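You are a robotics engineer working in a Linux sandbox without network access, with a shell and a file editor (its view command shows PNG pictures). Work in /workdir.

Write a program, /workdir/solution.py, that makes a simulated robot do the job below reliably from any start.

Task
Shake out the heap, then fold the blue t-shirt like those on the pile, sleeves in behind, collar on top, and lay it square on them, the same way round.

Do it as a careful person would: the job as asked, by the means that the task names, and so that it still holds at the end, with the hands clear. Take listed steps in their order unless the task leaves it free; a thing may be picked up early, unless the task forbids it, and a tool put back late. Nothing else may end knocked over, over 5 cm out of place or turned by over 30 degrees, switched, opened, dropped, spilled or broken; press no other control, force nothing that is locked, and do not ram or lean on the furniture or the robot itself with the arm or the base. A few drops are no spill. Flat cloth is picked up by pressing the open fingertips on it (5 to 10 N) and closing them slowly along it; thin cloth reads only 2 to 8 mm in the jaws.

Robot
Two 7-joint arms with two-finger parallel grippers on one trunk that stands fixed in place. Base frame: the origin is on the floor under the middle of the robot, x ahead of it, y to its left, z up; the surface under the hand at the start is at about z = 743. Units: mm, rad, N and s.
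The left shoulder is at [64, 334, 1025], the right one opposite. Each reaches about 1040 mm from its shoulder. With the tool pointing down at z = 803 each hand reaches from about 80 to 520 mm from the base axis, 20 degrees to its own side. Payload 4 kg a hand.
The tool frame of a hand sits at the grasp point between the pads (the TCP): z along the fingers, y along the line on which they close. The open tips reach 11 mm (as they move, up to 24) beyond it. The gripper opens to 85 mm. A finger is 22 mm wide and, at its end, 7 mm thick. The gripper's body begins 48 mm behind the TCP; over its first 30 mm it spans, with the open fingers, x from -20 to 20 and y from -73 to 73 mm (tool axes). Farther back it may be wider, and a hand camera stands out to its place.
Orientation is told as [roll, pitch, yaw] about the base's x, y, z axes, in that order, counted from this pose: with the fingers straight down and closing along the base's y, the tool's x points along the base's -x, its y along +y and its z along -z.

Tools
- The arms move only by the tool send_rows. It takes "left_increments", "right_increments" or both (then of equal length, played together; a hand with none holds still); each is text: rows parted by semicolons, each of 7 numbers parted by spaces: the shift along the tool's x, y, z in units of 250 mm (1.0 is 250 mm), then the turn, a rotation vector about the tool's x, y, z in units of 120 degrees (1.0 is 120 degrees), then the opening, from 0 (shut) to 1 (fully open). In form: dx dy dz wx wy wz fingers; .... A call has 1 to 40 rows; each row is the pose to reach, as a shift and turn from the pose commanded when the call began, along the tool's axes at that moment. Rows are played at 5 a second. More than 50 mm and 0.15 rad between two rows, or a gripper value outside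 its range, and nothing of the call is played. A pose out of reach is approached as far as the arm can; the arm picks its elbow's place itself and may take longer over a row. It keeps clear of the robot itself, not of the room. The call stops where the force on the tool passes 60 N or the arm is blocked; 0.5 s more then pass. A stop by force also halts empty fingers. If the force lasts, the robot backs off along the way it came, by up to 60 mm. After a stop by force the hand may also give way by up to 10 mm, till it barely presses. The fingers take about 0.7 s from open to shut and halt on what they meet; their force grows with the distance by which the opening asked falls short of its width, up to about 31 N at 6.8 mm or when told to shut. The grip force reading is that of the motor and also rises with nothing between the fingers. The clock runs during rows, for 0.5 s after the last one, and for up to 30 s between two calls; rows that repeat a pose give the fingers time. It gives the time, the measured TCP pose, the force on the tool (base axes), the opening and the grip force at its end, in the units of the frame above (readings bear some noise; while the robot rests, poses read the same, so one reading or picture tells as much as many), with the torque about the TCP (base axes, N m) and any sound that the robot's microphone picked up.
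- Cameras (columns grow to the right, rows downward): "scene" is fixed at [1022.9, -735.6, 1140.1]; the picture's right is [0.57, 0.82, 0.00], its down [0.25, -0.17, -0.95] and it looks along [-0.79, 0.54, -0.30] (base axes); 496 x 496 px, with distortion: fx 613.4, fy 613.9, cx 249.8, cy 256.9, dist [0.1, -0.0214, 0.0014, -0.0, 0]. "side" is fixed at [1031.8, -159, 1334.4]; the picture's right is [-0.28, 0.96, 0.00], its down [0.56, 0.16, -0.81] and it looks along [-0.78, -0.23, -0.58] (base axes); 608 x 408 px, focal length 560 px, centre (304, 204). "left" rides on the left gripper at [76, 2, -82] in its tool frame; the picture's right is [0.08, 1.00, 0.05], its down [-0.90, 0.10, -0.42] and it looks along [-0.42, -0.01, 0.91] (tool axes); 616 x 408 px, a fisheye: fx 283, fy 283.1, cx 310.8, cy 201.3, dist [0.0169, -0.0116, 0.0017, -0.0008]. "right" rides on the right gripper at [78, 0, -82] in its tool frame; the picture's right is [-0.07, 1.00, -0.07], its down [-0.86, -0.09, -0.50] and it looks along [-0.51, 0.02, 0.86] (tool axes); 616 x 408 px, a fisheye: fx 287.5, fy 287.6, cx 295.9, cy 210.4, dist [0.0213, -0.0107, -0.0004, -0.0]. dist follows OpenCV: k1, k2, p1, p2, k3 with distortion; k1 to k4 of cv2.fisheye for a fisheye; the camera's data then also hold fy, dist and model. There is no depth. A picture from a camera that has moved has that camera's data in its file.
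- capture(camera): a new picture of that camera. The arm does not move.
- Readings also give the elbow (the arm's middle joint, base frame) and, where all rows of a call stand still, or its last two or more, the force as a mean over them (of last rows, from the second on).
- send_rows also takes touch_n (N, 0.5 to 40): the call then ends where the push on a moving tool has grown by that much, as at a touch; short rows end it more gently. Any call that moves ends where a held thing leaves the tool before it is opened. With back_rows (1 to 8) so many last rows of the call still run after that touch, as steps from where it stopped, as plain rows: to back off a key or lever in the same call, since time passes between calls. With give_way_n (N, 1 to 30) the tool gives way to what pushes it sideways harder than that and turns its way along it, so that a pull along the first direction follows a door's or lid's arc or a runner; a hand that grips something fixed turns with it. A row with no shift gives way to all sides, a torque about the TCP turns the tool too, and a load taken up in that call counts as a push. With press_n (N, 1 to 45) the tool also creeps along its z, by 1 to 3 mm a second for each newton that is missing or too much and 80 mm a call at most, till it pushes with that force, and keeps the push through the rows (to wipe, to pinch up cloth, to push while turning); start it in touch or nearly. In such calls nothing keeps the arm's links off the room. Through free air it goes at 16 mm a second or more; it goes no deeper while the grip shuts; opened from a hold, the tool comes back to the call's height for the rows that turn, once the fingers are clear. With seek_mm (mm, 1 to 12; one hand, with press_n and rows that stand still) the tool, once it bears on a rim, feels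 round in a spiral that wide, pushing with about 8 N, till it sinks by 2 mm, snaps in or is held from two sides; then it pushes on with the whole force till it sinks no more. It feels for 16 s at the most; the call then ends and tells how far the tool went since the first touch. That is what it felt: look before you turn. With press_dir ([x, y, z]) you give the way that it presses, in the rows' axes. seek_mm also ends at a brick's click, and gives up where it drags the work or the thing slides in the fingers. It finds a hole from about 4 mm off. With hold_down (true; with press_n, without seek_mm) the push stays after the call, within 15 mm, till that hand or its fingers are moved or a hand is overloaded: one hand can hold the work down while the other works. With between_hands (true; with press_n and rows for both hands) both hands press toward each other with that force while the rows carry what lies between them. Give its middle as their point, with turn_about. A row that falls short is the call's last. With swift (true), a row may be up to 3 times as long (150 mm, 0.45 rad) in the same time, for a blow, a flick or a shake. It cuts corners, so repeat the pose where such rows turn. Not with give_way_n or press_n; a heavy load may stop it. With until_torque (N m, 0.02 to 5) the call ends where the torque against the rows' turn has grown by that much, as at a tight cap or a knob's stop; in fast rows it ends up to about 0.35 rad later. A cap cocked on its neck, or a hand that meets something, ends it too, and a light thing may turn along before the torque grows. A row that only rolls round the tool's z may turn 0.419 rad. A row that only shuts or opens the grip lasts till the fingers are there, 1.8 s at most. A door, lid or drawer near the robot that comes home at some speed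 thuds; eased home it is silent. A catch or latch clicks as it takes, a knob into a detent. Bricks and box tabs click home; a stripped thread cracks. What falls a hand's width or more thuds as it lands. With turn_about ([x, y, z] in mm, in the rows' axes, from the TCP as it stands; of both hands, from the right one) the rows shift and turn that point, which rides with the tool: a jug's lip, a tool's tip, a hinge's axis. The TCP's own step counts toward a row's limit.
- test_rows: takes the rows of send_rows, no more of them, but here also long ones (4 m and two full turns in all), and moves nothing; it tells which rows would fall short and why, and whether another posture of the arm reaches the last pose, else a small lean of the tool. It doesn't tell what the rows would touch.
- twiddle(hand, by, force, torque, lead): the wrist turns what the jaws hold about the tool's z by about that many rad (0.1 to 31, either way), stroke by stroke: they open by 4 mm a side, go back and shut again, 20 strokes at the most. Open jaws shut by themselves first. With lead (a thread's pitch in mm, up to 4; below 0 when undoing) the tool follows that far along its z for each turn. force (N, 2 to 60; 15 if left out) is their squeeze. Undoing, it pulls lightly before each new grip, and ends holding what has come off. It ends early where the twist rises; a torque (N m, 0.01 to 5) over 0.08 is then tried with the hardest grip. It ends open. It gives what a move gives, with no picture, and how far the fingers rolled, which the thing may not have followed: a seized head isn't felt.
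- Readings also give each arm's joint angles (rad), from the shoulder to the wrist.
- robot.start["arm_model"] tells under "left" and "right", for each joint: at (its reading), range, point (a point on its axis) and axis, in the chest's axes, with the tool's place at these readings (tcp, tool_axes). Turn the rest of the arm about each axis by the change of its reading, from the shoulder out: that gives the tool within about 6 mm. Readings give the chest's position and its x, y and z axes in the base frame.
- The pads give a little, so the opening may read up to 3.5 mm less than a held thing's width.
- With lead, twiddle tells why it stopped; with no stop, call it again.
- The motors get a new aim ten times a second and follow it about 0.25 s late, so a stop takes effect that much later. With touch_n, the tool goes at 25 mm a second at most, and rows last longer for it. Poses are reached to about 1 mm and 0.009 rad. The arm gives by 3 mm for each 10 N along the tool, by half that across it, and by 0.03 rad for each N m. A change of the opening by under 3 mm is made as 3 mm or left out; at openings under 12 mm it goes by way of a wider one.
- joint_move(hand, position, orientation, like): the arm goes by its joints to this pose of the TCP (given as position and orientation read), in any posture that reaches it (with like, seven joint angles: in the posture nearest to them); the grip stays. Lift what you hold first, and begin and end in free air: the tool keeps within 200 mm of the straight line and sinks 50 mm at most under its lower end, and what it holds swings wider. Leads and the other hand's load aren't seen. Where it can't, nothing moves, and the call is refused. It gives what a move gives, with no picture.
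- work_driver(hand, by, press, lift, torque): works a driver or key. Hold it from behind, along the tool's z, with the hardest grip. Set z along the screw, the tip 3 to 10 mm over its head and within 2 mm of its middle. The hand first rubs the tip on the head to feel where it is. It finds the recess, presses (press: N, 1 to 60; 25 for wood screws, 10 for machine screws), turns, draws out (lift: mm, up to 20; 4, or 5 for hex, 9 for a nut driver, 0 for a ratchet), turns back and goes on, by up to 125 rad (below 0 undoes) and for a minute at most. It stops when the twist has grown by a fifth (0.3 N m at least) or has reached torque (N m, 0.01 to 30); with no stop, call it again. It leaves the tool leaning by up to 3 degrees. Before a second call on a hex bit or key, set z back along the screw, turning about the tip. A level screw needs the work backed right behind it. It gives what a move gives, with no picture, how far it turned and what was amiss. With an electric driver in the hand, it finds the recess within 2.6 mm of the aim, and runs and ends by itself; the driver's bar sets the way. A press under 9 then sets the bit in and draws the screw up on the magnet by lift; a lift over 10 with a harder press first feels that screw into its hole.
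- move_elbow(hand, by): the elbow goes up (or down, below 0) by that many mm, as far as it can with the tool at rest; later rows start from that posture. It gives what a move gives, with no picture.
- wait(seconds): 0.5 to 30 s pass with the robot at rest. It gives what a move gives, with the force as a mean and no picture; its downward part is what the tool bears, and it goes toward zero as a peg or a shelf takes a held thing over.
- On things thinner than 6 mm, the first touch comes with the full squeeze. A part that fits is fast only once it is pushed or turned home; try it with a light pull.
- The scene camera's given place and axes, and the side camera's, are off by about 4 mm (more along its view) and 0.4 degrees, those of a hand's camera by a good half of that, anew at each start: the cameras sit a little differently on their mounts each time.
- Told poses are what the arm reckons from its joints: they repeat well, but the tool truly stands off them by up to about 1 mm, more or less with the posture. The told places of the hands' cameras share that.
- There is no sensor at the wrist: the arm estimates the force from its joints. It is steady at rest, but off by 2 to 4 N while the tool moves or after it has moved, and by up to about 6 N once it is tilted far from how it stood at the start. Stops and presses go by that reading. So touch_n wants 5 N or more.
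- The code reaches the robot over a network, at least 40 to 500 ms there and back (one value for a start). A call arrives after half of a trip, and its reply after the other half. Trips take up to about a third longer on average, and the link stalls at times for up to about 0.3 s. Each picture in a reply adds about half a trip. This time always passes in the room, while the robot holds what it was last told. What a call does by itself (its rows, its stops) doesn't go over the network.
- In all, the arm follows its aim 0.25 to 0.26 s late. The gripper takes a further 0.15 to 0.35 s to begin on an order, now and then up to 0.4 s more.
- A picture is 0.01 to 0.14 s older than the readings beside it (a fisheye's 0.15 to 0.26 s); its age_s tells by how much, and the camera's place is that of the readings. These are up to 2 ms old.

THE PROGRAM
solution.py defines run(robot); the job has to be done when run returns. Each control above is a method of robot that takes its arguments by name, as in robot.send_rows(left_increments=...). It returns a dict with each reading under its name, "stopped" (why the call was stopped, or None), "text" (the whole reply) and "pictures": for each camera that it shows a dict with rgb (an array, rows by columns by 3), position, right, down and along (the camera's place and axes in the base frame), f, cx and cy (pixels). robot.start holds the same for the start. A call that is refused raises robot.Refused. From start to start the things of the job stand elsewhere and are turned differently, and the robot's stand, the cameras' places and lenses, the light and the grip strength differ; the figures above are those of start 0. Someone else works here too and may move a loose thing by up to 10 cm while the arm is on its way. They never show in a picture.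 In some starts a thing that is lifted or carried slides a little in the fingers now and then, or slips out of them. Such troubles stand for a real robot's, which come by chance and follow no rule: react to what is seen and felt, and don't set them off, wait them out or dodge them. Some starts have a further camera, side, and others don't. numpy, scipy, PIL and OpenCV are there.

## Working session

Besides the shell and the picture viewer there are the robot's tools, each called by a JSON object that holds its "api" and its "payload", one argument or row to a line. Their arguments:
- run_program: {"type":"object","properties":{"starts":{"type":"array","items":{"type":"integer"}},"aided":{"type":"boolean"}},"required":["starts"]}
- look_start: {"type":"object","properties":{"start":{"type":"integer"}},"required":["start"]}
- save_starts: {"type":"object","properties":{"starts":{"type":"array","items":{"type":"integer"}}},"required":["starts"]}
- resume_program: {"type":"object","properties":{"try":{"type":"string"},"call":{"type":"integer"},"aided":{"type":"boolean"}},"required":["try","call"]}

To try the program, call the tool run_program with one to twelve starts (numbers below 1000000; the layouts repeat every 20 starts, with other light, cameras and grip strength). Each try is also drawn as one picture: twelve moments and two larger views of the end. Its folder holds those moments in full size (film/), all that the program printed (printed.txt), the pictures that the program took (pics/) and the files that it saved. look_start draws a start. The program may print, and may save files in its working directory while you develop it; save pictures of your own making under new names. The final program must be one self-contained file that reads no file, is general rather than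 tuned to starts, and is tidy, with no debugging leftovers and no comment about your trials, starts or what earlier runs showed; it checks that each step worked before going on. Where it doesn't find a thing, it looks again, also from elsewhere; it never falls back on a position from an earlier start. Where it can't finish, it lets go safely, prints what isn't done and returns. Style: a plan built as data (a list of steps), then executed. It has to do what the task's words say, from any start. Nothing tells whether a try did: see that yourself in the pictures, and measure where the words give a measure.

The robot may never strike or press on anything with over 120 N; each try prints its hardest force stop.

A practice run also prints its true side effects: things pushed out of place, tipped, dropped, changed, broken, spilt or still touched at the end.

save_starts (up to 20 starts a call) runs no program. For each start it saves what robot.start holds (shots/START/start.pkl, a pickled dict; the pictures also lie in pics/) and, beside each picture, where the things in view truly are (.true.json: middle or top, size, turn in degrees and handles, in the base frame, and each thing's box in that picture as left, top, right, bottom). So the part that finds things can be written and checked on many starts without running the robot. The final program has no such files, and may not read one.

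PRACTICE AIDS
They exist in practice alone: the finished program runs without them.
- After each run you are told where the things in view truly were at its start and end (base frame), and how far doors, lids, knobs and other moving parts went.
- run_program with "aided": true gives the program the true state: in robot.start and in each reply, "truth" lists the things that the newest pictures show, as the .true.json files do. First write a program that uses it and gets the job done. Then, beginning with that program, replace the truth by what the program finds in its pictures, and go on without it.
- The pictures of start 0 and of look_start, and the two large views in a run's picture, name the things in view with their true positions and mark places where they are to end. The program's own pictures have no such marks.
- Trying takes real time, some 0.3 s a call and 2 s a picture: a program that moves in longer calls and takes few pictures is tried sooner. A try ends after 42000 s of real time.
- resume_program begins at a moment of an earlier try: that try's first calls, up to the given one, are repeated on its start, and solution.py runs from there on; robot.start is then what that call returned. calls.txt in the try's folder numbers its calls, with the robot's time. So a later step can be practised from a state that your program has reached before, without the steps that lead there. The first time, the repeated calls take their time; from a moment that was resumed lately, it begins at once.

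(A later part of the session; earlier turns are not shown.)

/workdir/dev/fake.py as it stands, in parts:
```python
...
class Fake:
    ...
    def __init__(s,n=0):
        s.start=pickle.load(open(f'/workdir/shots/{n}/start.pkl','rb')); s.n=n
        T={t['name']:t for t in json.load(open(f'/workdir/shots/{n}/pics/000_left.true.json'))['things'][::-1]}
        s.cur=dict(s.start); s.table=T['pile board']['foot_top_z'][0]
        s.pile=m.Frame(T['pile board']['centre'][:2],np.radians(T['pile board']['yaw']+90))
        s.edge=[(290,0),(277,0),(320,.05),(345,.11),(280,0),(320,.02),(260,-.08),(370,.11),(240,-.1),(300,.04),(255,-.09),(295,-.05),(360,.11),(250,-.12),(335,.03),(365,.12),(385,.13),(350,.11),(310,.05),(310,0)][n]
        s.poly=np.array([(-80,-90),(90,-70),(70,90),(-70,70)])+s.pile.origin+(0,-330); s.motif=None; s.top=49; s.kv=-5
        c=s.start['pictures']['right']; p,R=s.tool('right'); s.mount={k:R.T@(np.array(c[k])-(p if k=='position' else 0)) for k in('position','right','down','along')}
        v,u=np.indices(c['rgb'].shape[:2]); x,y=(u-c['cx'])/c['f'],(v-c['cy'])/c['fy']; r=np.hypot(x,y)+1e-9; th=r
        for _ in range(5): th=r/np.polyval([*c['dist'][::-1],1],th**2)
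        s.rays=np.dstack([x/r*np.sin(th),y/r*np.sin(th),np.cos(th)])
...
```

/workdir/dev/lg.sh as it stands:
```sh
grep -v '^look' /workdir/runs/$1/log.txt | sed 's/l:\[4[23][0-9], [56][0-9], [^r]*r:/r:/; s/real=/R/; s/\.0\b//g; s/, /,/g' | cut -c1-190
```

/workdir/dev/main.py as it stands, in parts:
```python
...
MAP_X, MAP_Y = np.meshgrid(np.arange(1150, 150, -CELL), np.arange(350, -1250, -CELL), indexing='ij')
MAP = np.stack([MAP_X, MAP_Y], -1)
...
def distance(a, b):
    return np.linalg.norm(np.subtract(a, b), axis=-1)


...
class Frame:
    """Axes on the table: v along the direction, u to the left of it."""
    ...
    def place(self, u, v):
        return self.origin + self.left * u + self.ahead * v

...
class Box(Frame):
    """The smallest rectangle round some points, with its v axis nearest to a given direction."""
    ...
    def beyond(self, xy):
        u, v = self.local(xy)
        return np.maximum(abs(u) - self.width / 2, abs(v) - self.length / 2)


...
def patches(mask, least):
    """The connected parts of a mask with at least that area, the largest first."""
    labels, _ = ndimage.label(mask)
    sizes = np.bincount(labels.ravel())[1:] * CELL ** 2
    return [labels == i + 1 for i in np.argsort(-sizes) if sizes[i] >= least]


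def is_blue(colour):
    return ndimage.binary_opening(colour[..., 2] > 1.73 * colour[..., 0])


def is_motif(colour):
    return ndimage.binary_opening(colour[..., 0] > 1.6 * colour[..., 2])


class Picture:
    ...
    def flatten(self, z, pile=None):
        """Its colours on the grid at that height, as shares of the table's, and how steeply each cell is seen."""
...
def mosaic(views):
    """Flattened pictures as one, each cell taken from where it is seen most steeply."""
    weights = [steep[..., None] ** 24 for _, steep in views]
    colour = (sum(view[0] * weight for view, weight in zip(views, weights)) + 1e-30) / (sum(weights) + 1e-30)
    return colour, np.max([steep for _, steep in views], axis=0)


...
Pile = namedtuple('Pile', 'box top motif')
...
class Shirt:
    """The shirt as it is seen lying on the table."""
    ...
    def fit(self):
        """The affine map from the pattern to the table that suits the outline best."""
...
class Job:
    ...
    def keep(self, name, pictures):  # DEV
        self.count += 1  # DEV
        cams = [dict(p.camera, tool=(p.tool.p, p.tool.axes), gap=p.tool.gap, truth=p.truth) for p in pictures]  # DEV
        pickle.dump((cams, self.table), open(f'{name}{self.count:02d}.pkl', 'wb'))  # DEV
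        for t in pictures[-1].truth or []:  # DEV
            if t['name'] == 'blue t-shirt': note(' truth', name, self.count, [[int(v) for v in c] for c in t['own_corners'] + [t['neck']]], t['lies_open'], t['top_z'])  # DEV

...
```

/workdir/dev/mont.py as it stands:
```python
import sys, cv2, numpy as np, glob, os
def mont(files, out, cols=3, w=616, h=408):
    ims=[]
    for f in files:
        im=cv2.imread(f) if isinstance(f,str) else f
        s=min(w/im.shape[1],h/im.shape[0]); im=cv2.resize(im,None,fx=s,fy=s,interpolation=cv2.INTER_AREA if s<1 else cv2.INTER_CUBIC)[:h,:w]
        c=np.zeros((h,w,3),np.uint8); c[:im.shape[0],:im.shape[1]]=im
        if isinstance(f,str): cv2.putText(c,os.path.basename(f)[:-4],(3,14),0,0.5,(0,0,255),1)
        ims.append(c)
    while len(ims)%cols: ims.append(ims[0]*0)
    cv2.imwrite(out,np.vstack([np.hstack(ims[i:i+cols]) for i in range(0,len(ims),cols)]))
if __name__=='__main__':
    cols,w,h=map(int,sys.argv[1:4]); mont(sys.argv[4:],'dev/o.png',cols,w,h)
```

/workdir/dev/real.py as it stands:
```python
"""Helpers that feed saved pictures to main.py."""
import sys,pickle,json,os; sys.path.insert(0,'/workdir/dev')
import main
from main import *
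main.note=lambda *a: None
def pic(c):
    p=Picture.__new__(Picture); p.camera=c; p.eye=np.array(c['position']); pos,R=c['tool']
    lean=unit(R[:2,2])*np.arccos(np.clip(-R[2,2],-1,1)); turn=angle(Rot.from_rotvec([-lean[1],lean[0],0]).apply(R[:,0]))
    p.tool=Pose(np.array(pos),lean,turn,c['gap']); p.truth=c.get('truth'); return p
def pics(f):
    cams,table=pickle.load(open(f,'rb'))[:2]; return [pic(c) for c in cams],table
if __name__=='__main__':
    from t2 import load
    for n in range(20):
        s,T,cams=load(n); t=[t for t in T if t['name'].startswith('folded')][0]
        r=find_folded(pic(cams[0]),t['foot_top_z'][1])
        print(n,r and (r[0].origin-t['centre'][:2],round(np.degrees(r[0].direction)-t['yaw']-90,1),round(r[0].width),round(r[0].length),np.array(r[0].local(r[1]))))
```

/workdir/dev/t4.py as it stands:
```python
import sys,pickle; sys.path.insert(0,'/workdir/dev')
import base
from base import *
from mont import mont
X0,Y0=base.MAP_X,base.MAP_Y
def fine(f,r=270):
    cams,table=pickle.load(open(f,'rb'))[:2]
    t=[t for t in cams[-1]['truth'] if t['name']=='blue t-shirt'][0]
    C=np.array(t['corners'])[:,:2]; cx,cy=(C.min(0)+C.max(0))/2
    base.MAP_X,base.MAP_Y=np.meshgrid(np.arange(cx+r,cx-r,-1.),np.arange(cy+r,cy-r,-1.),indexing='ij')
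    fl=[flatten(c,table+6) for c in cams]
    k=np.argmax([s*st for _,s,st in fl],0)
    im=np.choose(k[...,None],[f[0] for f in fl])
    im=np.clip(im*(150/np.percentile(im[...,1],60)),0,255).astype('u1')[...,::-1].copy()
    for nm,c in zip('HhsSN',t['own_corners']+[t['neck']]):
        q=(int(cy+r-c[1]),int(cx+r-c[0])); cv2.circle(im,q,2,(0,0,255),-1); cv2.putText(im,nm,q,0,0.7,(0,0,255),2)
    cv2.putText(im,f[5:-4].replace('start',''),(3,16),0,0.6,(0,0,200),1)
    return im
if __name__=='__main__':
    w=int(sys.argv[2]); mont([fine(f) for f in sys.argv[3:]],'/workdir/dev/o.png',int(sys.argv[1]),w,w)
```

```bash
cd /workdir; cat > dev/sum.sh <<'E'
for d in /workdir/runs/$1*; do echo "== ${d##*/} $(grep -o ' R[0-9]* ' $d/log.txt | tail -1)"; grep -E '^(fit|HOLD|width|SETBACK|pair)' $d/log.txt | awk '/^fit/{printf "\n #%s m%.1f a%s %s",$2,$3,$4,substr($5,1,1)} /^pair/{sub(/.*\] /,""); f=$1} /^HOLD/{printf " >%s/%s f%d",$2,$3,f} /^width/{printf " w%d",$2} /^SETBACK/{printf " !%s",$NF}' | tr -d '\n' | sed 's/None//g'; echo; done
E
sh dev/sum.sh 016; grep -h '^pile' runs/016_start21/log.txt | head -4; for s in 21 22 23 24 28 30 31 33 36; do echo $s $(grep '^pile' runs/016_start$s/log.txt | sed -n 2p) $(grep '^table' runs/016_start$s/log.txt); done
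```

```text
== 016_start20  R17 
 !short !short !short
== 016_start21  R3106 
 #3 m21.9 a0.38 F >/0 f25 w422 #4 m21.5 a0.54 T >/1 f55 w348 #5 m6.0 a0.89 F >3/2 f39 w372 #6 m9.9 a0.78 T >1/1 f-62 w220 #7 m11.6 a0.74 T >/1 f-46 w294 #8 m13.6 a0.82 T >/2 f-47 w192 #9 m14.4 a0.75 T >/3 f-42 w499 #10 m19.1 a0.59 F !flat
== 016_start22  R3176 
 #3 m23.5 a0.33 T >/0 f31 w498 #4 m18.7 a0.58 T >/1 f76 w249 #5 m17.0 a0.61 T >/2 f-74 w362 #6 m17.1 a0.63 T >/3 f26 w320 #7 m15.0 a0.77 F >/4 f-66 w316 #8 m9.5 a0.84 F >0/5 f5 w250 #9 m6.2 a0.91 F >0/1 f29 w250 #10 m6.0 a0.94 F !flat
== 016_start23  R3527 
 #3 m22.4 a0.27 F >/0 f29 w360 #4 m20.2 a0.47 F >/1 f85 w271 #5 m10.7 a0.76 T >/2 f-48 w278 #6 m9.8 a0.80 T >2/3 f15 w332 #7 m14.8 a0.65 F >/1 f91 w307 #8 m12.8 a0.73 F >/2 f70 w329 #9 m9.6 a0.82 F >0/3 f-78 w250 #10 m6.8 a0.90 F !flat
== 016_start24  R5685 
 #3 m22.5 a0.32 F >/0 f9 w411 #4 m19.5 a0.62 T >/1 f-82 w305 #5 m10.0 a0.83 T >/2 f-52 w330 #6 m9.2 a0.85 T >2/3 f22 w401 #7 m9.8 a0.77 F >0/1 f-74 w250 #8 m9.1 a0.76 F >0/1 f37 !short #10 m19.5 a0.47 F >/0 f22 w506 #11 m22.0 a0.62 T >/1 f29 w489 #12 m18.9 a0.67 T >/2 f29 w506 #13 m18.5 a0.72 T >/3 f72 !short #15 m26.0 a0.44 T >trail/ f72 #16 m27.8 a0.40 T >/0 f33 w506 #17 m22.0 a0.65 T >/1 f94 w329 #18 m11.6 a0.82 F >/2 f67 w271 #19 m13.3 a0.76 T >/3 f51 w356 #20 m6.5 a0.86 F >3/4 f31 w368 #21 m12.2 a0.76 T >/1 f-65 w270 #22 m10.3 a0.78 T !flat
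== 016_start25  R16 
 !short !short !short
== 016_start26  R15 
 !short !short !short
== 016_start28  R2366 
 #3 m20.3 a0.38 T >/0 f46 !short #5 m23.1 a0.40 F >/0 f15 w457 #6 m22.4 a0.44 T >/1 f75 !short #8 m24.6 a0.40 T >/0 f20 w479 #9 m22.2 a0.45 T >/1 f72 !short
== 016_start30  R3803 
 #3 m20.9 a0.39 F >/0 f30 !fingers #6 m23.5 a0.37 T >/0 f25 w490 #7 m21.4 a0.51 T >/1 f76 w227 #8 m16.4 a0.55 T >/2 f-68 w356 #9 m17.3 a0.65 T >/3 f3 w261 #10 m14.9 a0.75 F >/4 f116 w260 #11 m13.8 a0.71 T >trail/ f116 #12 m22.6 a0.37 F >/0 f20 w506 #13 m21.2 a0.65 T !flat
== 016_start31  R2742 
 #3 m23.2 a0.36 T >/0 f29 w489 #4 m18.3 a0.61 T >/1 f80 !short #6 m21.4 a0.38 F >/0 f18 w506 #7 m20.2 a0.59 F >/1 f55 !short #9 m18.4 a0.43 F >/0 f30 w502 #10 m22.6 a0.67 T >/1 f101 !short
== 016_start33  R3219 
 #3 m21.6 a0.38 F >/0 f16 !fingers #6 m20.3 a0.41 F >/0 f40 w455 #7 m21.3 a0.47 F >/1 f36 w431 #8 m24.7 a0.38 T >/2 f60 !short #10 m22.5 a0.36 F >/0 f36 w445 #11 m22.1 a0.45 F >/1 f45 !short
== 016_start36  R4823 
 #3 m22.5 a0.33 T >/0 f31 w455 #4 m22.0 a0.55 T >/1 f78 w292 #5 m9.9 a0.79 T >0/2 f32 w252 #6 m12.8 a0.77 F >/1 f35 w506 #7 m10.6 a0.73 F >/2 f111 !fingers #10 m19.0 a0.33 F >/0 f36 w482 #11 m15.6 a0.57 F >/1 f86 w189 #12 m18.5 a0.51 F >/2 f-47 w210 #13 m18.0 a0.52 F >/3 f118 w279 #14 m12.2 a0.72 F >/4 f-58 w356 #15 m13.3 a0.83 T >trail/ f-58 #16 m21.1 a0.37 F >/0 f16 w504 #17 m23.6 a0.61 T !flat
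pile [579.4 -72.4] 31.77 178.09 216.86 772.84 [  3.8 -20.6]
pile [579.3 -72. ] 31.34 178.41 215.92 772.41 [  3.1 -20.4]
pile [578.9 -71.9] 30.96 178.69 215.97 773.05 [  2.7 -20.7]
pile [578.  -73.2] 30.59 176.93 214.02 776.15 [  2.1 -20.1]
21 pile [579.3 -72. ] 31.34 178.41 215.92 772.41 [ 3.1 -20.4] table 735.08 [ 286. -500.] -0.01
22 pile [553.2 -15.7] 12.99 176.36 215.92 780.48 [ 3.2 -21. ] table 733.60 [ 316. -500.] 0.04
23 pile [592.7 -33.9] 37.88 176.28 214.61 791.97 [ 3.4 -20.3] table 747.22 [ 348. -500.] 0.10
24 pile [541.8 -88.2] -2.19 177.68 216.36 772.94 [ 3. -21.2] table 730.58 [ 290. -500.] -0.01
28 pile [ 569.2 -105.2] 14.04 176.37 213.97 788.16 [ 2. -20.5] table 740.48 [ 260. -500.] -0.08
30 pile [480.1 -98.7] -5.99 178.13 217.45 791.23 [ 3.1 -21.1] table 749.49 [ 252. -500.] -0.09
31 pile [ 564.4 -148.8] -6.34 174.47 213.22 787.41 [ 2.8 -20.7] table 738.80 [ 284. -500.] -0.05
33 pile [ 504.3 -151.7] 7.13 177.88 215.36 788.34 [ 1.8 -20.5] table 741.80 [ 236. -500.] -0.12
36 pile [549.3 -27.1] -25.46 178.08 215.52 784.78 [ 1.4 -20.6] table 740.40 [ 358. -500.] 0.08
```

```bash
cd /workdir; python3 dev/t4.py 8 235 $(for k in 03 04 05 06 07 08 09 10; do echo runs/016_start21/map$k.pkl; done; for k in 03 04 05 06 07 08 09 10; do echo runs/016_start22/map$k.pkl; done; for k in 03 04 05 06 07 08 09 10; do echo runs/016_start23/map$k.pkl; done; for k in 03 04 05 06 07 08 10 11 12 13 17 18 19 20 21 22; do echo runs/016_start24/map$k.pkl; done; for k in 06 07 08 09 10 11 12 13; do echo runs/016_start30/map$k.pkl; done; for k in 04 05 06 07 12 13 14 15; do echo runs/016_start36/map$k.pkl; done)
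```

```text
(no output)
```

View /workdir/dev/o.png

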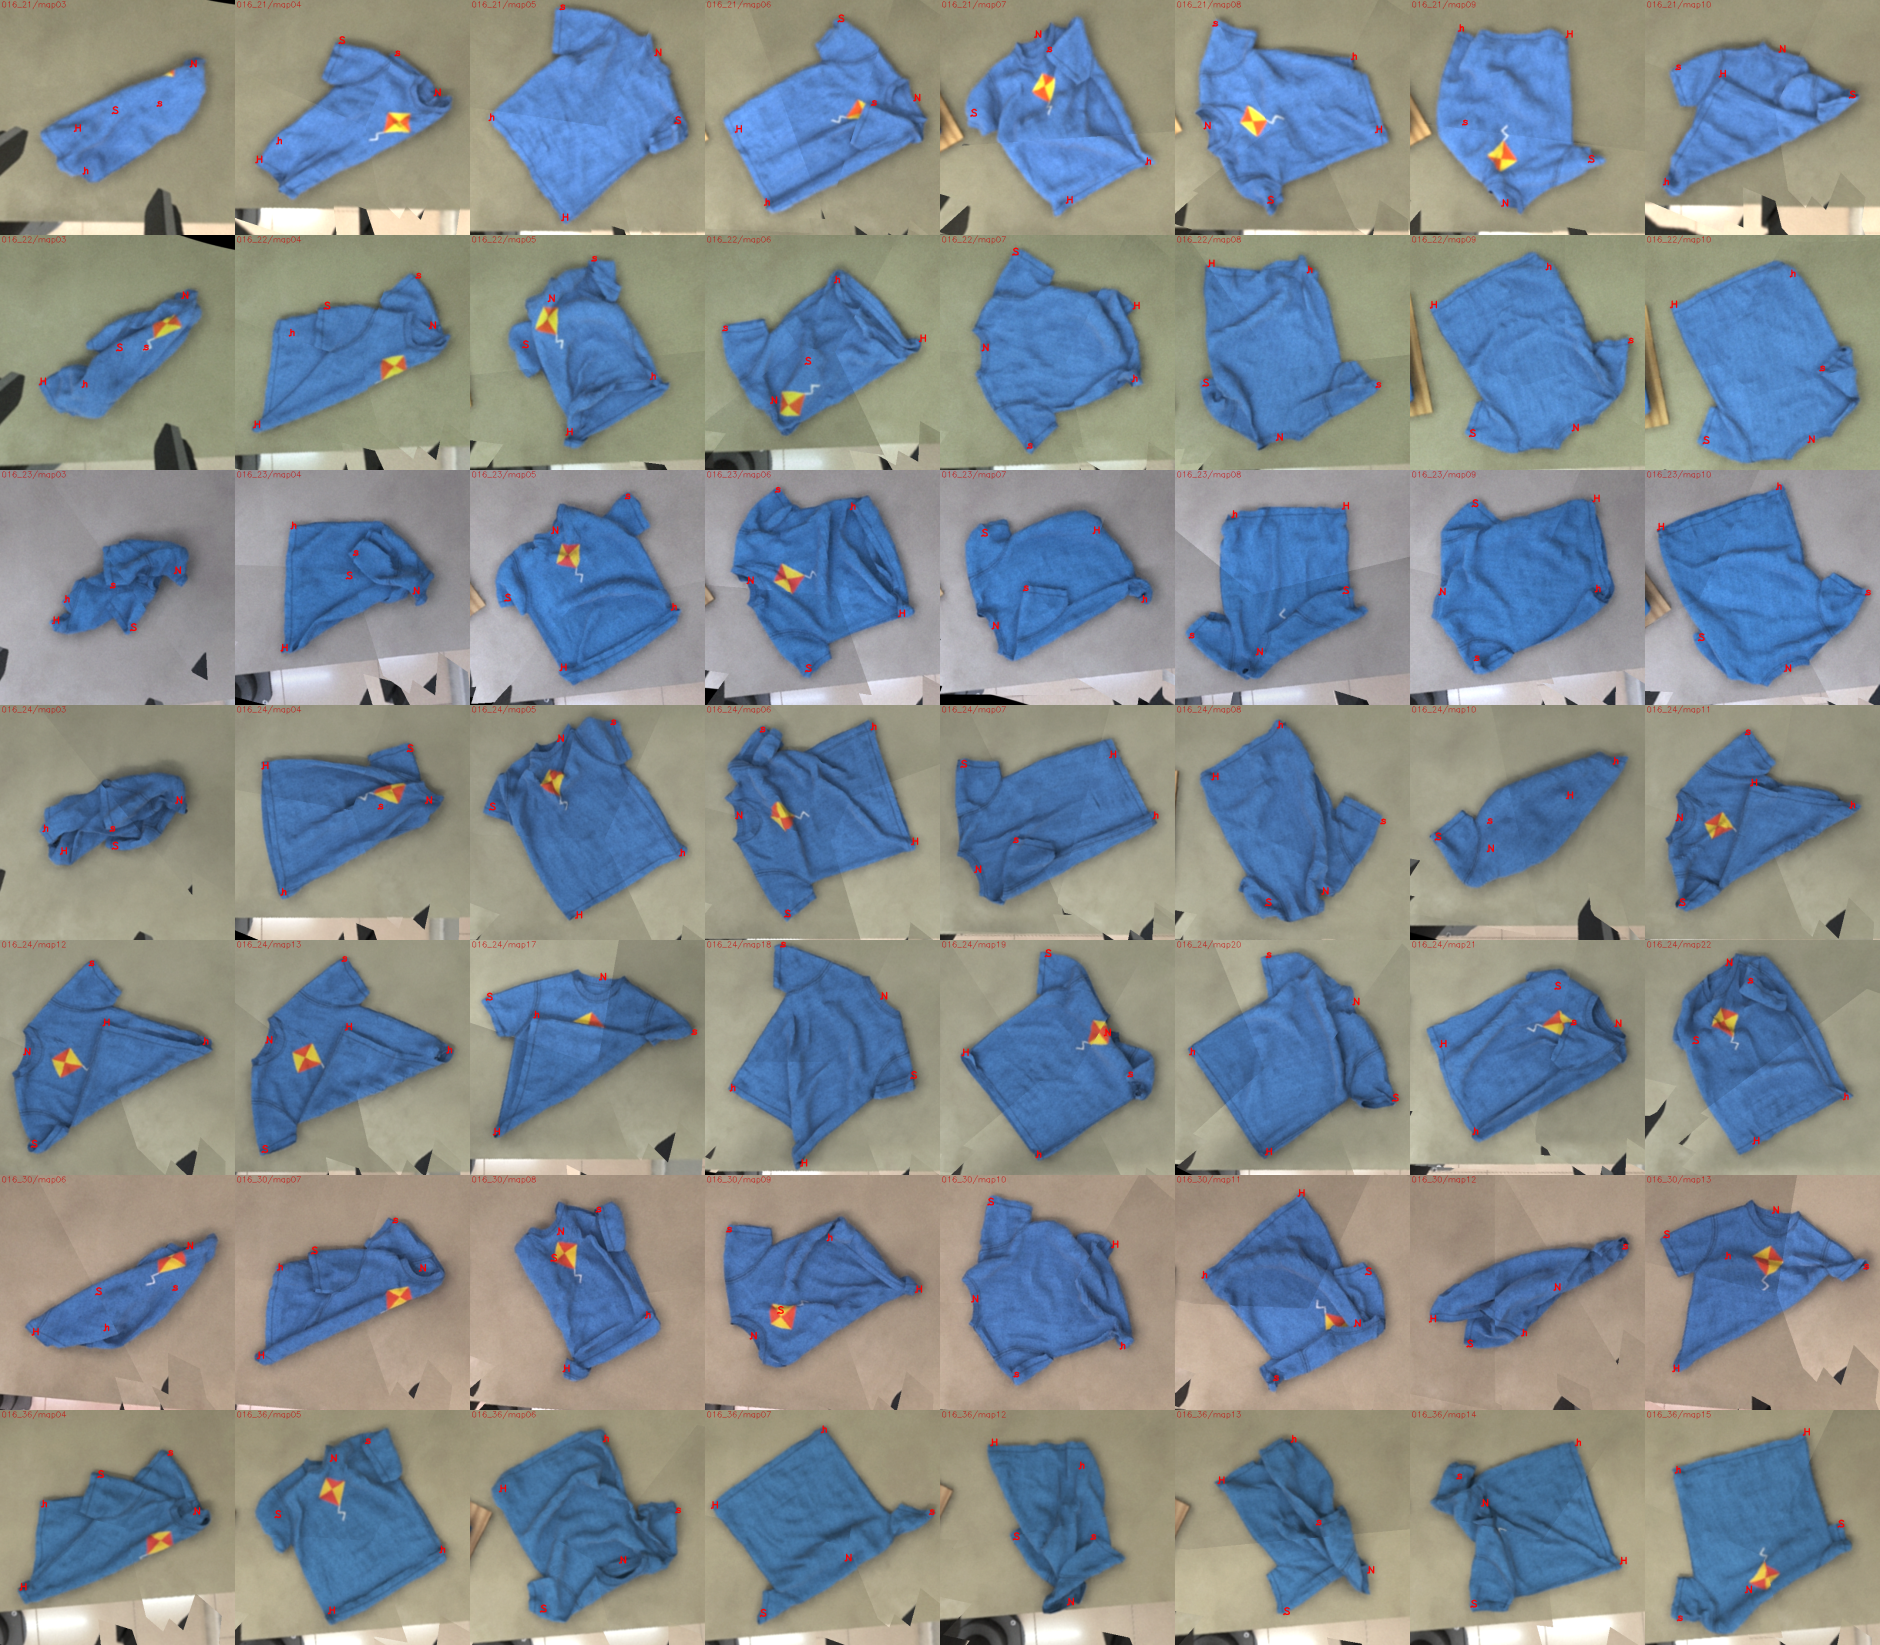

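```bash
cd /workdir; python3 dev/mont.py 7 270 270 $(ls runs/016_start21/pics/*scene.png | tail -n +2 | head -7) $(ls runs/016_start22/pics/*scene.png | tail -n +2| head -7) $(ls runs/016_start23/pics/*scene.png | tail -n +2| head -7) $(ls runs/016_start24/pics/*scene.png | tail -n +2| head -7); ls runs/016_start21/pics/*scene.png | head -3; grep -A9 'HOLD 0' runs/016_start22/log.txt | cut -c1-200
```

```text
runs/016_start21/pics/000_scene.png
runs/016_start21/pics/050_scene.png
runs/016_start21/pics/078_scene.png
HOLD 0 5
room [ 370.  -345.8] 799.59 32.03
  311 R2482 l[407, -285, 769] e3 F1.0 w35.9 J0.5 r[430, -510, 769] e2 F0.3 w36.5 J-0.7 
  314 R2515 l[407, -285, 734] e3 F1.3 w2.5 J0.5 r[430, -510, 734] e3 F4.1 w4.4 J-0.6 
  318 R2569 l[560, -242, 1271] e1 F-0.6 w2.5 J0.3 r[669, -440, 1271] e2 F-1.6 w4.4 J-0.8 
width 250
  318 R2583 l[560, -242, 1271] e1 F0.2 w2.5 J0.3 r[680, -461, 1271] e2 F-0.7 w4.4 J-0.8 
  326 R2681 l[560, -242, 1181] e1 F0.9 w2.5 J0.4 r[680, -461, 1181] e2 F0.5 w4.4 J-0.7 
  332 R2768 l[370, -346, 744] e2 F1.0 w2.5 J0.0 r[490, -565, 744] e1 F1.2 w4.0 J-0.3 
  334 R2789 l[363, -350, 834] e1 F0.0 w36.5 J0.0 r[483, -569, 834] e2 F0.9 w35.9 J-0.3 
--
HOLD 0 1
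room [ 370.  -345.3] 799.24 32.06
  361 R2812 l[361, -359, 769] e1 F1.5 w36.5 J0.0 r[475, -562, 769] e1 F0.1 w36.5 J-0.3 
  363 R2845 l[361, -359, 734] e3 F5.4 w2.1 J0.0 r[475, -562, 734] e3 F4.0 w3.2 J-0.3 
  368 R2918 l[560, -241, 1271] e1 F0.1 w2.1 J0.3 r[672, -446, 1271] e1 F-1.8 w3.2 J-0.8 
width 250
  369 R2934 l[560, -241, 1271] e1 F0.0 w2.1 J0.3 r[680, -461, 1271] e1 F-1.1 w3.2 J-0.8 
  377 R3049 l[560, -241, 1181] e1 F0.7 w2.1 J0.4 r[680, -461, 1181] e1 F1.3 w3.2 J-0.8 
  383 R3133 l[370, -345, 744] e1 F-0.5 w2.1 J0.1 r[490, -565, 744] e1 F0.1 w3.2 J-0.4 
  385 R3151 l[363, -349, 834] e1 F0.1 w35.9 J0.0 r[483, -569, 834] e0 F-1.2 w35.9 J-0.4 
```

View /workdir/dev/o.png

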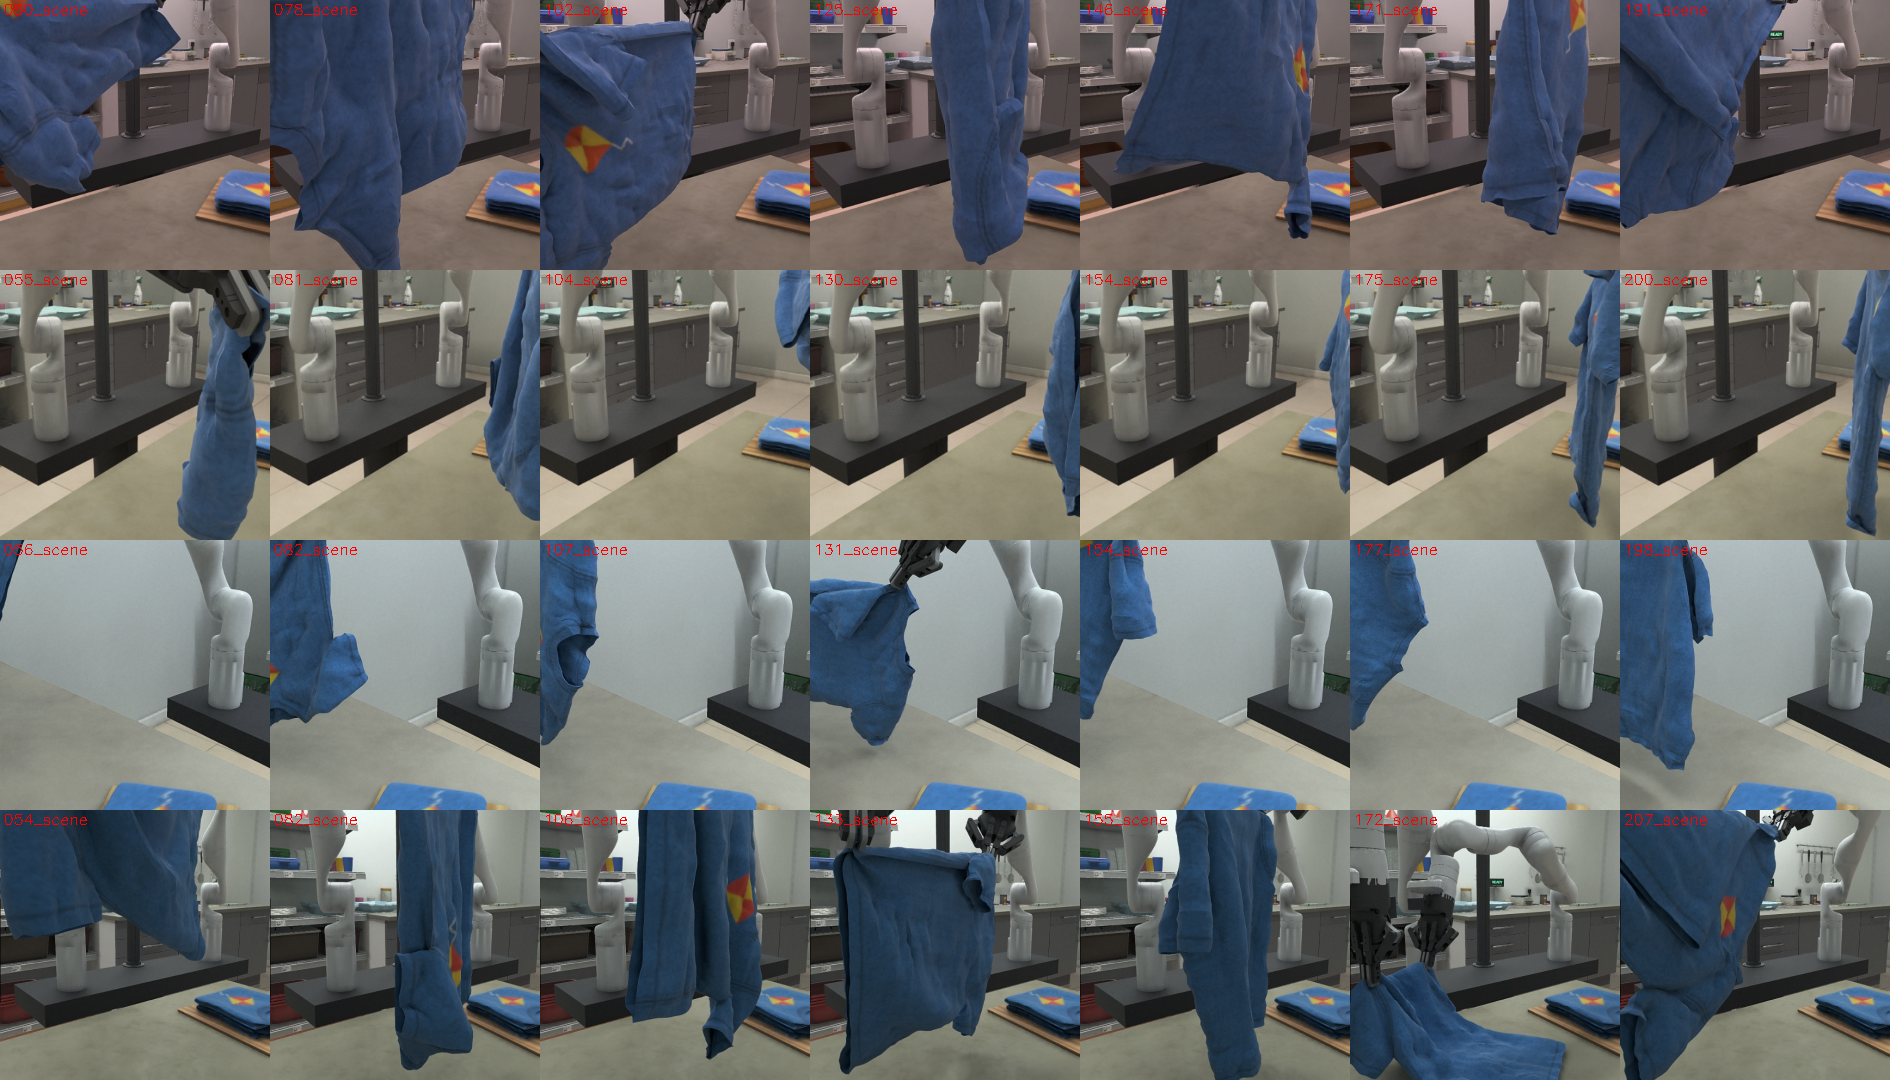

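```bash
cd /workdir; grep -B1 '^shake' runs/006_start0/printed.txt | cut -c1-30 | tr '\n' ' '; echo; grep -A5 -m1 '^room' runs/016_start22/log.txt | cut -c1-100; sed -n 30,40p runs/016_start22/calls.txt | cut -c1-200; for r in 010 011; do sh dev/lg.sh ${r}_start11 | head -8 | cut -c1-150; grep -A8 '^def run' runs/${r}_start11/solution.py | grep lay_toward; done; for s in 30 33 36; do grep -m1 -B6 'SETBACK the shirt is not in' runs/016_start$s/log.txt | cut -c1-220; done; python3 dev/mont.py 4 456 306 $(for r in 010 011 012; do ls runs/${r}_start11/pics/*side.png | head -1; done) runs/016_start22/film.png
```

```text
lift     t=29.6 real=226 l:[43 shake    t=31.7 real=271 l:[43 -- width 413.3 shake    t=71.8 real=838 l:[56 -- width 304.42893364659176 shake    t=109.4 real=1188 l:[ -- width 493.7289336465917 shake    t=148.9 real=1641 l:[ 
room [ 475.  -295.8] 752.01 52.09
  54 R208 r[504, -348, 1374] e2 F-2.6 w5.1 J0.2 
  59 R283 r[504, -348, 1284] e1 F-1.1 w5.1 J0.2 
  63 R362 r[686, -682, 764] e3 F0.5 w4.8 J0.0 
  65 R384 r[686, -682, 864] e2 F-1.7 w44.8 J0.0 
  67 R387 l[464, 294, 1034] e0 F-0.1 w85.1 J0.2 r[557, -502, 1064] e2 F-1.5 w84.7 J0.0 
30 63.1 s send_rows
31 64.7 s send_rows
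32 67.2 s send_rows
33 67.5 s capture
34 68.2 s test_rows
35 73.5 s send_rows
36 76.3 s send_rows
37 80.4 s send_rows
38 86.6 s send_rows
39 87.6 s send_rows
40 93.8 s send_rows
truth 1 [[737,-349,751],[719,-623,769],[458,-700,745],[473,-361,755]] [383,-457,749] 0.82 781 area 122836
fit 4.181731086310203 [[0.06,0.97],[-0.9,0.07],[771.84,-490.61]]
over     t=217.7 R9 l:[423,-340,796] e[-0.9,1.1,-1.9] F[-0.5,0.2,-0.2] w36.4 r:[413,-583,796] e[1.4,-0.5,-0.1] F[-1.4,-2,0.4] w36 
pinch    t=220.7 R24 l:[424,-341,767] e[0.2,-0.5,2.5] F[0.1,-1.3,3.7] w2.1 r:[413,-583,765] e[1.3,-0.9,2.6] F[1.4,0.3,6.6] w2.4 
lift2    t=224.9 R51 l:[770,-379,1190] e[0,2.2,0.8] F[-1.4,0,-0.3] w2.1 r:[771,-632,1190] e[0.6,-1.1,0.8] F[0.4,-0.6,0.9] w2.4 
lay2     t=229.8 R81 l:[310,-381,773] e[-0.2,-0,0.3] F[-0.8,-2.8,1.8] w2.1 r:[310,-631,773] e[0,0.2,0.1] F[2.1,-0.2,1.4] w2.4 
drop     t=232.8 R90 l:[310,-381,884] e[-0.2,0.5,0.7] F[-1.6,0.1,-0.8] w55.3 r:[310,-631,882] e[-0.5,-0.2,-0.5] F[1.3,-0.2,0.4] w54.9 
truth 2 [[703,-379,763],[684,-664,761],[356,-743,748],[381,-268,749]] [272,-499,742] 0.95 763 area 144736
    lay_toward(j, shoulder_poses(j, A, 122), 310)
truth 1 [[737,-349,751],[719,-623,769],[458,-700,745],[473,-361,755]] [383,-457,749] 0.82 781 area 122424
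fit 4.212142481835674 [[0.05,0.97],[-0.9,0.07],[770.81,-490.95]]
over     t=217.7 R9 l:[422,-341,797] e[-1.4,0.7,-1.4] F[-1,0,0.1] w36.4 r:[412,-582,796] e[1,-0.5,-0] F[-1,-2.1,1.1] w35.7 
pinch    t=220.6 R25 l:[425,-341,766] e[1.2,-0.1,2.2] F[1,-1.1,3.8] w2.1 r:[414,-583,765] e[2,-1.1,2.6] F[2.6,-0.8,6.6] w2.4 
lift2    t=225.7 R57 l:[769,-380,1189] e[-1.3,1.7,0.3] F[-3,0.7,-0.3] w2.1 r:[768,-632,1190] e[-1.5,-2.2,1.3] F[0.3,-0.9,0.4] w2.4 
lay2     t=230.3 R86 l:[385,-381,772] e[0.4,-0,-1] F[0.8,0,1.5] w2.1 r:[386,-630,772] e[1,0.2,-0.4] F[0.9,-1.1,1.1] w2.4 
drop     t=233.3 R94 l:[385,-380,881] e[-0.3,0.9,-2.1] F[-1.4,-0.2,1.3] w55.3 r:[385,-632,882] e[0.4,-1.3,-0.3] F[2.6,0.6,0] w54.9 
truth 2 [[780,-369,753],[757,-668,757],[433,-744,751],[456,-272,744]] [350,-500,750] 0.94 760 area 142140
    lay_toward(j, shoulder_poses(j, A, 122), 385)
HOLD None 0
room [ 355.  -458.3] 875.90 20.19
  67 R406 l[446, -413, 784] e2 F-1.1 w46.2 J0.4 r[645, -753, 784] e1 F1.4 w45.9 J-0.0 
  69 R441 l[446, -413, 749] e1 F1.0 w7.1 J0.4 r[645, -753, 749] e1 F3.5 w2.7 J-0.0 
  72 R484 l[513, -372, 1249] e2 F-2.6 w7.1 J0.4 r[702, -717, 1249] e1 F0.0 w2.7 J-0.1 
  77 R541 r[762, -828, 1249] e47 F0.5 w2.7 J-0.1 stopped in row 11 (right hand): the force on the tool changed by as much as was asked; the
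SETBACK the shirt is not in the fingers
HOLD None 0
room [ 355.  -487.3] 895.62 23.01
  73 R442 l[533, -494, 777] e4 F0.8 w44.8 J0.1 r[632, -840, 777] e1 F2.2 w46.4 J-0.6 
  76 R515 l[533, -494, 742] e1 F0.8 w4.4 J0.2 r[632, -840, 742] e5 F7.0 w5.1 J-0.6 
  80 R595 l[513, -401, 1242] e1 F-0.2 w4.4 J-0.1 r[686, -717, 1242] e1 F1.8 w5.1 J-0.5 
  85 R684 r[762, -857, 1242] e54 F0.3 w4.8 J-0.4 stopped in row 14 (left hand): the held thing left the tool; the commanded pose is now the
SETBACK the shirt is not in the fingers
HOLD None 2
room [ 395.  -396.6] 863.94 13.01
  233 R1902 l[400, -463, 775] e1 F1.2 w46.4 J-0.1 r[653, -361, 775] e1 F1.3 w46.4 J1.4 
  236 R1934 l[400, -463, 740] e1 F3.0 w4.3 J-0.1 r[653, -361, 740] e2 F2.2 w4.0 J1.4 
  242 R2012 l[616, -276, 1313] e3 F0.5 w4.0 J1.6 r[747, -515, 1313] e3 F-0.5 w3.6 J0.3 
  246 R2077 r[823, -655, 1313] e57 F-0.3 w3.6 J0.4 stopped in row 13 (left hand): the held thing left the tool; the commanded pose is now the
SETBACK the shirt is not in the fingers
```

View /workdir/dev/o.png

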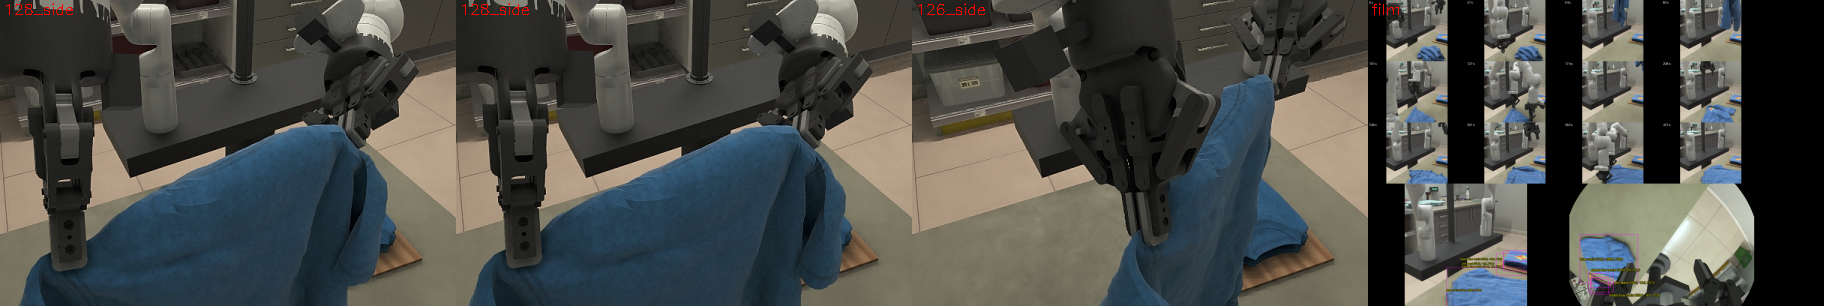

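```bash
cd /workdir; cat > dev/data.py <<'E'
"""data.py RUNS... : adds the surveyed shirts of these runs to /tmp/S.pkl"""
import sys,glob; sys.path.insert(0,'/workdir/dev')
from real import *
def shirt_of(f):
    P,table=pics(f); n=int(f.split('start')[1].split('/')[0])%20
    T=[t for t in json.load(open(f'/workdir/shots/{n}/pics/000_left.true.json'))['things'] if t['name'].startswith('folded')][0]
    fr=Frame(T['centre'][:2],np.radians(T['yaw']+90)); box=Box(np.array([fr.place(a*88,b*108) for a in(1,-1) for b in(1,-1)]),fr.direction)
    t=[t for p in P for t in (p.truth or []) if t['name']=='blue t-shirt']
    col,steep=mosaic([p.flatten(table+6,Pile(box,table+45,None)) for p in P])
    motif=ndimage.binary_dilation(is_motif(col)&(box.beyond(MAP)>47)&(MAP_X>330),iterations=2)
    m=patches(ndimage.binary_fill_holes(is_blue(col)|motif),3000)
    return m and (m[0],col.astype('f2'),t[-1] if t else None)
def load():
    return pickle.load(open('/tmp/S.pkl','rb')) if os.path.exists('/tmp/S.pkl') else {}
if __name__=='__main__':
    D=load()
    for r in sys.argv[1:]:
        for f in sorted(glob.glob(f'/workdir/runs/{r}*/map*.pkl')):
            k=f[14:-4].replace('start','').replace('map','')
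            if k not in D:
                s=shirt_of(f)
                if s: D[k]=s
    pickle.dump(D,open('/tmp/S.pkl','wb')); print(len(D))
E
python3 dev/data.py 006 016 010 011 007; cat > /tmp/a.py <<'E'
import sys; sys.path.insert(0,'/workdir/dev')
from data import *
R=[]
for k,(m,col,t) in load().items():
    s=Shirt(m,col.astype(float))
    if s.openness<0.6: continue
    f=s.fit(); P=lambda u,v: np.array([u,v,1])@f.matrix; C=np.array(t['own_corners'])[:,:2]
    he=min(max(distance(P(150*a,0),C[0]),distance(P(-150*a,0),C[1])) for a in(1,-1))
    R.append((f.misfit,f"{k[1:]} {f.misfit:.1f} a{s.openness*100:.0f}{'T' if s.face_up else 'F'} n{distance(P(0,422),t['neck'][:2]):.0f} h{he:.0f}"))
print(' | '.join(r[1] for r in sorted(R) if r[0]<18))
E
python3 /tmp/a.py; python3 dev/mont.py 5 330 250 $(for n in 1 2 3 4 5 6 7 8 9 10; do echo shots/$n/pics/000_side.png; done) $(for n in 5 6 7 8 9; do echo shots/$n/pics/000_scene.png; done)
```

```text
177
10_11/02 2.1 a101F n7 h13 | 11_11/02 2.8 a99F n6 h3 | 06_0/04 3.6 a97T n2 h7 | 06_11/05 3.7 a97T n1 h13 | 07_11/01 3.8 a97T n3 h14 | 06_4/05 5.9 a89T n2 h9 | 16_22/10 6.0 a94F n1 h61 | 16_21/05 6.0 a89F n6 h11 | 16_22/09 6.2 a91F n5 h57 | 16_24/20 6.5 a86F n24 h12 | 10_11/01 6.7 a86F n10 h46 | 16_23/10 6.8 a90F n7 h8 | 11_11/01 6.8 a86F n9 h45 | 07_11/02 6.8 a85F n10 h45 | 06_6/04 6.9 a87T n10 h63 | 06_1/05 7.9 a89T n29 h10 | 06_7/05 8.3 a89T n4 h18 | 11_11/04 8.4 a79F n18 h43 | 06_2/05 8.8 a80T n28 h34 | 10_11/04 9.0 a77F n37 h58 | 11_11/03 9.1 a80F n21 h15 | 16_24/08 9.1 a76F n16 h35 | 16_24/06 9.2 a85T n38 h12 | 10_11/03 9.3 a80F n30 h9 | 16_22/08 9.5 a84F n16 h45 | 06_7/04 9.6 a80T n38 h48 | 16_23/09 9.6 a82F n39 h66 | 06_3/04 9.7 a82T n6 h41 | 06_4/04 9.7 a83T n13 h11 | 16_23/06 9.8 a80T n18 h66 | 16_24/07 9.8 a77F n43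 h55 | 16_36/05 9.9 a79T n51 h36 | 16_21/06 9.9 a78T n47 h51 | 16_24/05 10.0 a83T n29 h24 | 06_6/05 10.1 a73F n109 h10 | 16_24/22 10.3 a78T n34 h44 | 16_36/07 10.6 a73F n36 h13 | 16_23/05 10.6 a76T n22 h47 | 06_2/04 10.9 a81F n29 h82 | 16_24/09 11.0 a72F n114 h29 | 16_24/18 11.6 a82F n10 h42 | 16_21/07 11.6 a74T n32 h56 | 16_36/14 12.2 a72F n121 h10 | 16_24/21 12.2 a76T n40 h50 | 16_36/06 12.8 a77F n66 h47 | 16_23/08 12.8 a73F n62 h17 | 16_24/19 13.3 a76T n58 h13 | 16_36/15 13.3 a83T n83 h7 | 16_21/08 13.6 a82T n11 h57 | 16_30/11 13.8 a71T n48 h7 | 06_5/05 14.0 a80F n29 h98 | 16_21/09 14.4 a75T n28 h38 | 06_19/05 14.7 a76T n9 h130 | 16_23/07 14.7 a65F n36 h78 | 16_30/10 14.9 a75F n11 h74 | 16_22/07 15.0 a77F n59 h80 | 06_0/05 16.2 a67T n111 h10 | 06_1/04 16.5 a70T n41 h28 | 06_13/05 16.5 a74F n78 h173 | 16_22/05 17.0 a61T n44 h42 | 16_22/06 17.1 a63T n36 h36 | 06_3/05 17.2 a66T n110 h13 | 16_30/09 17.3 a65T n44 h78
```

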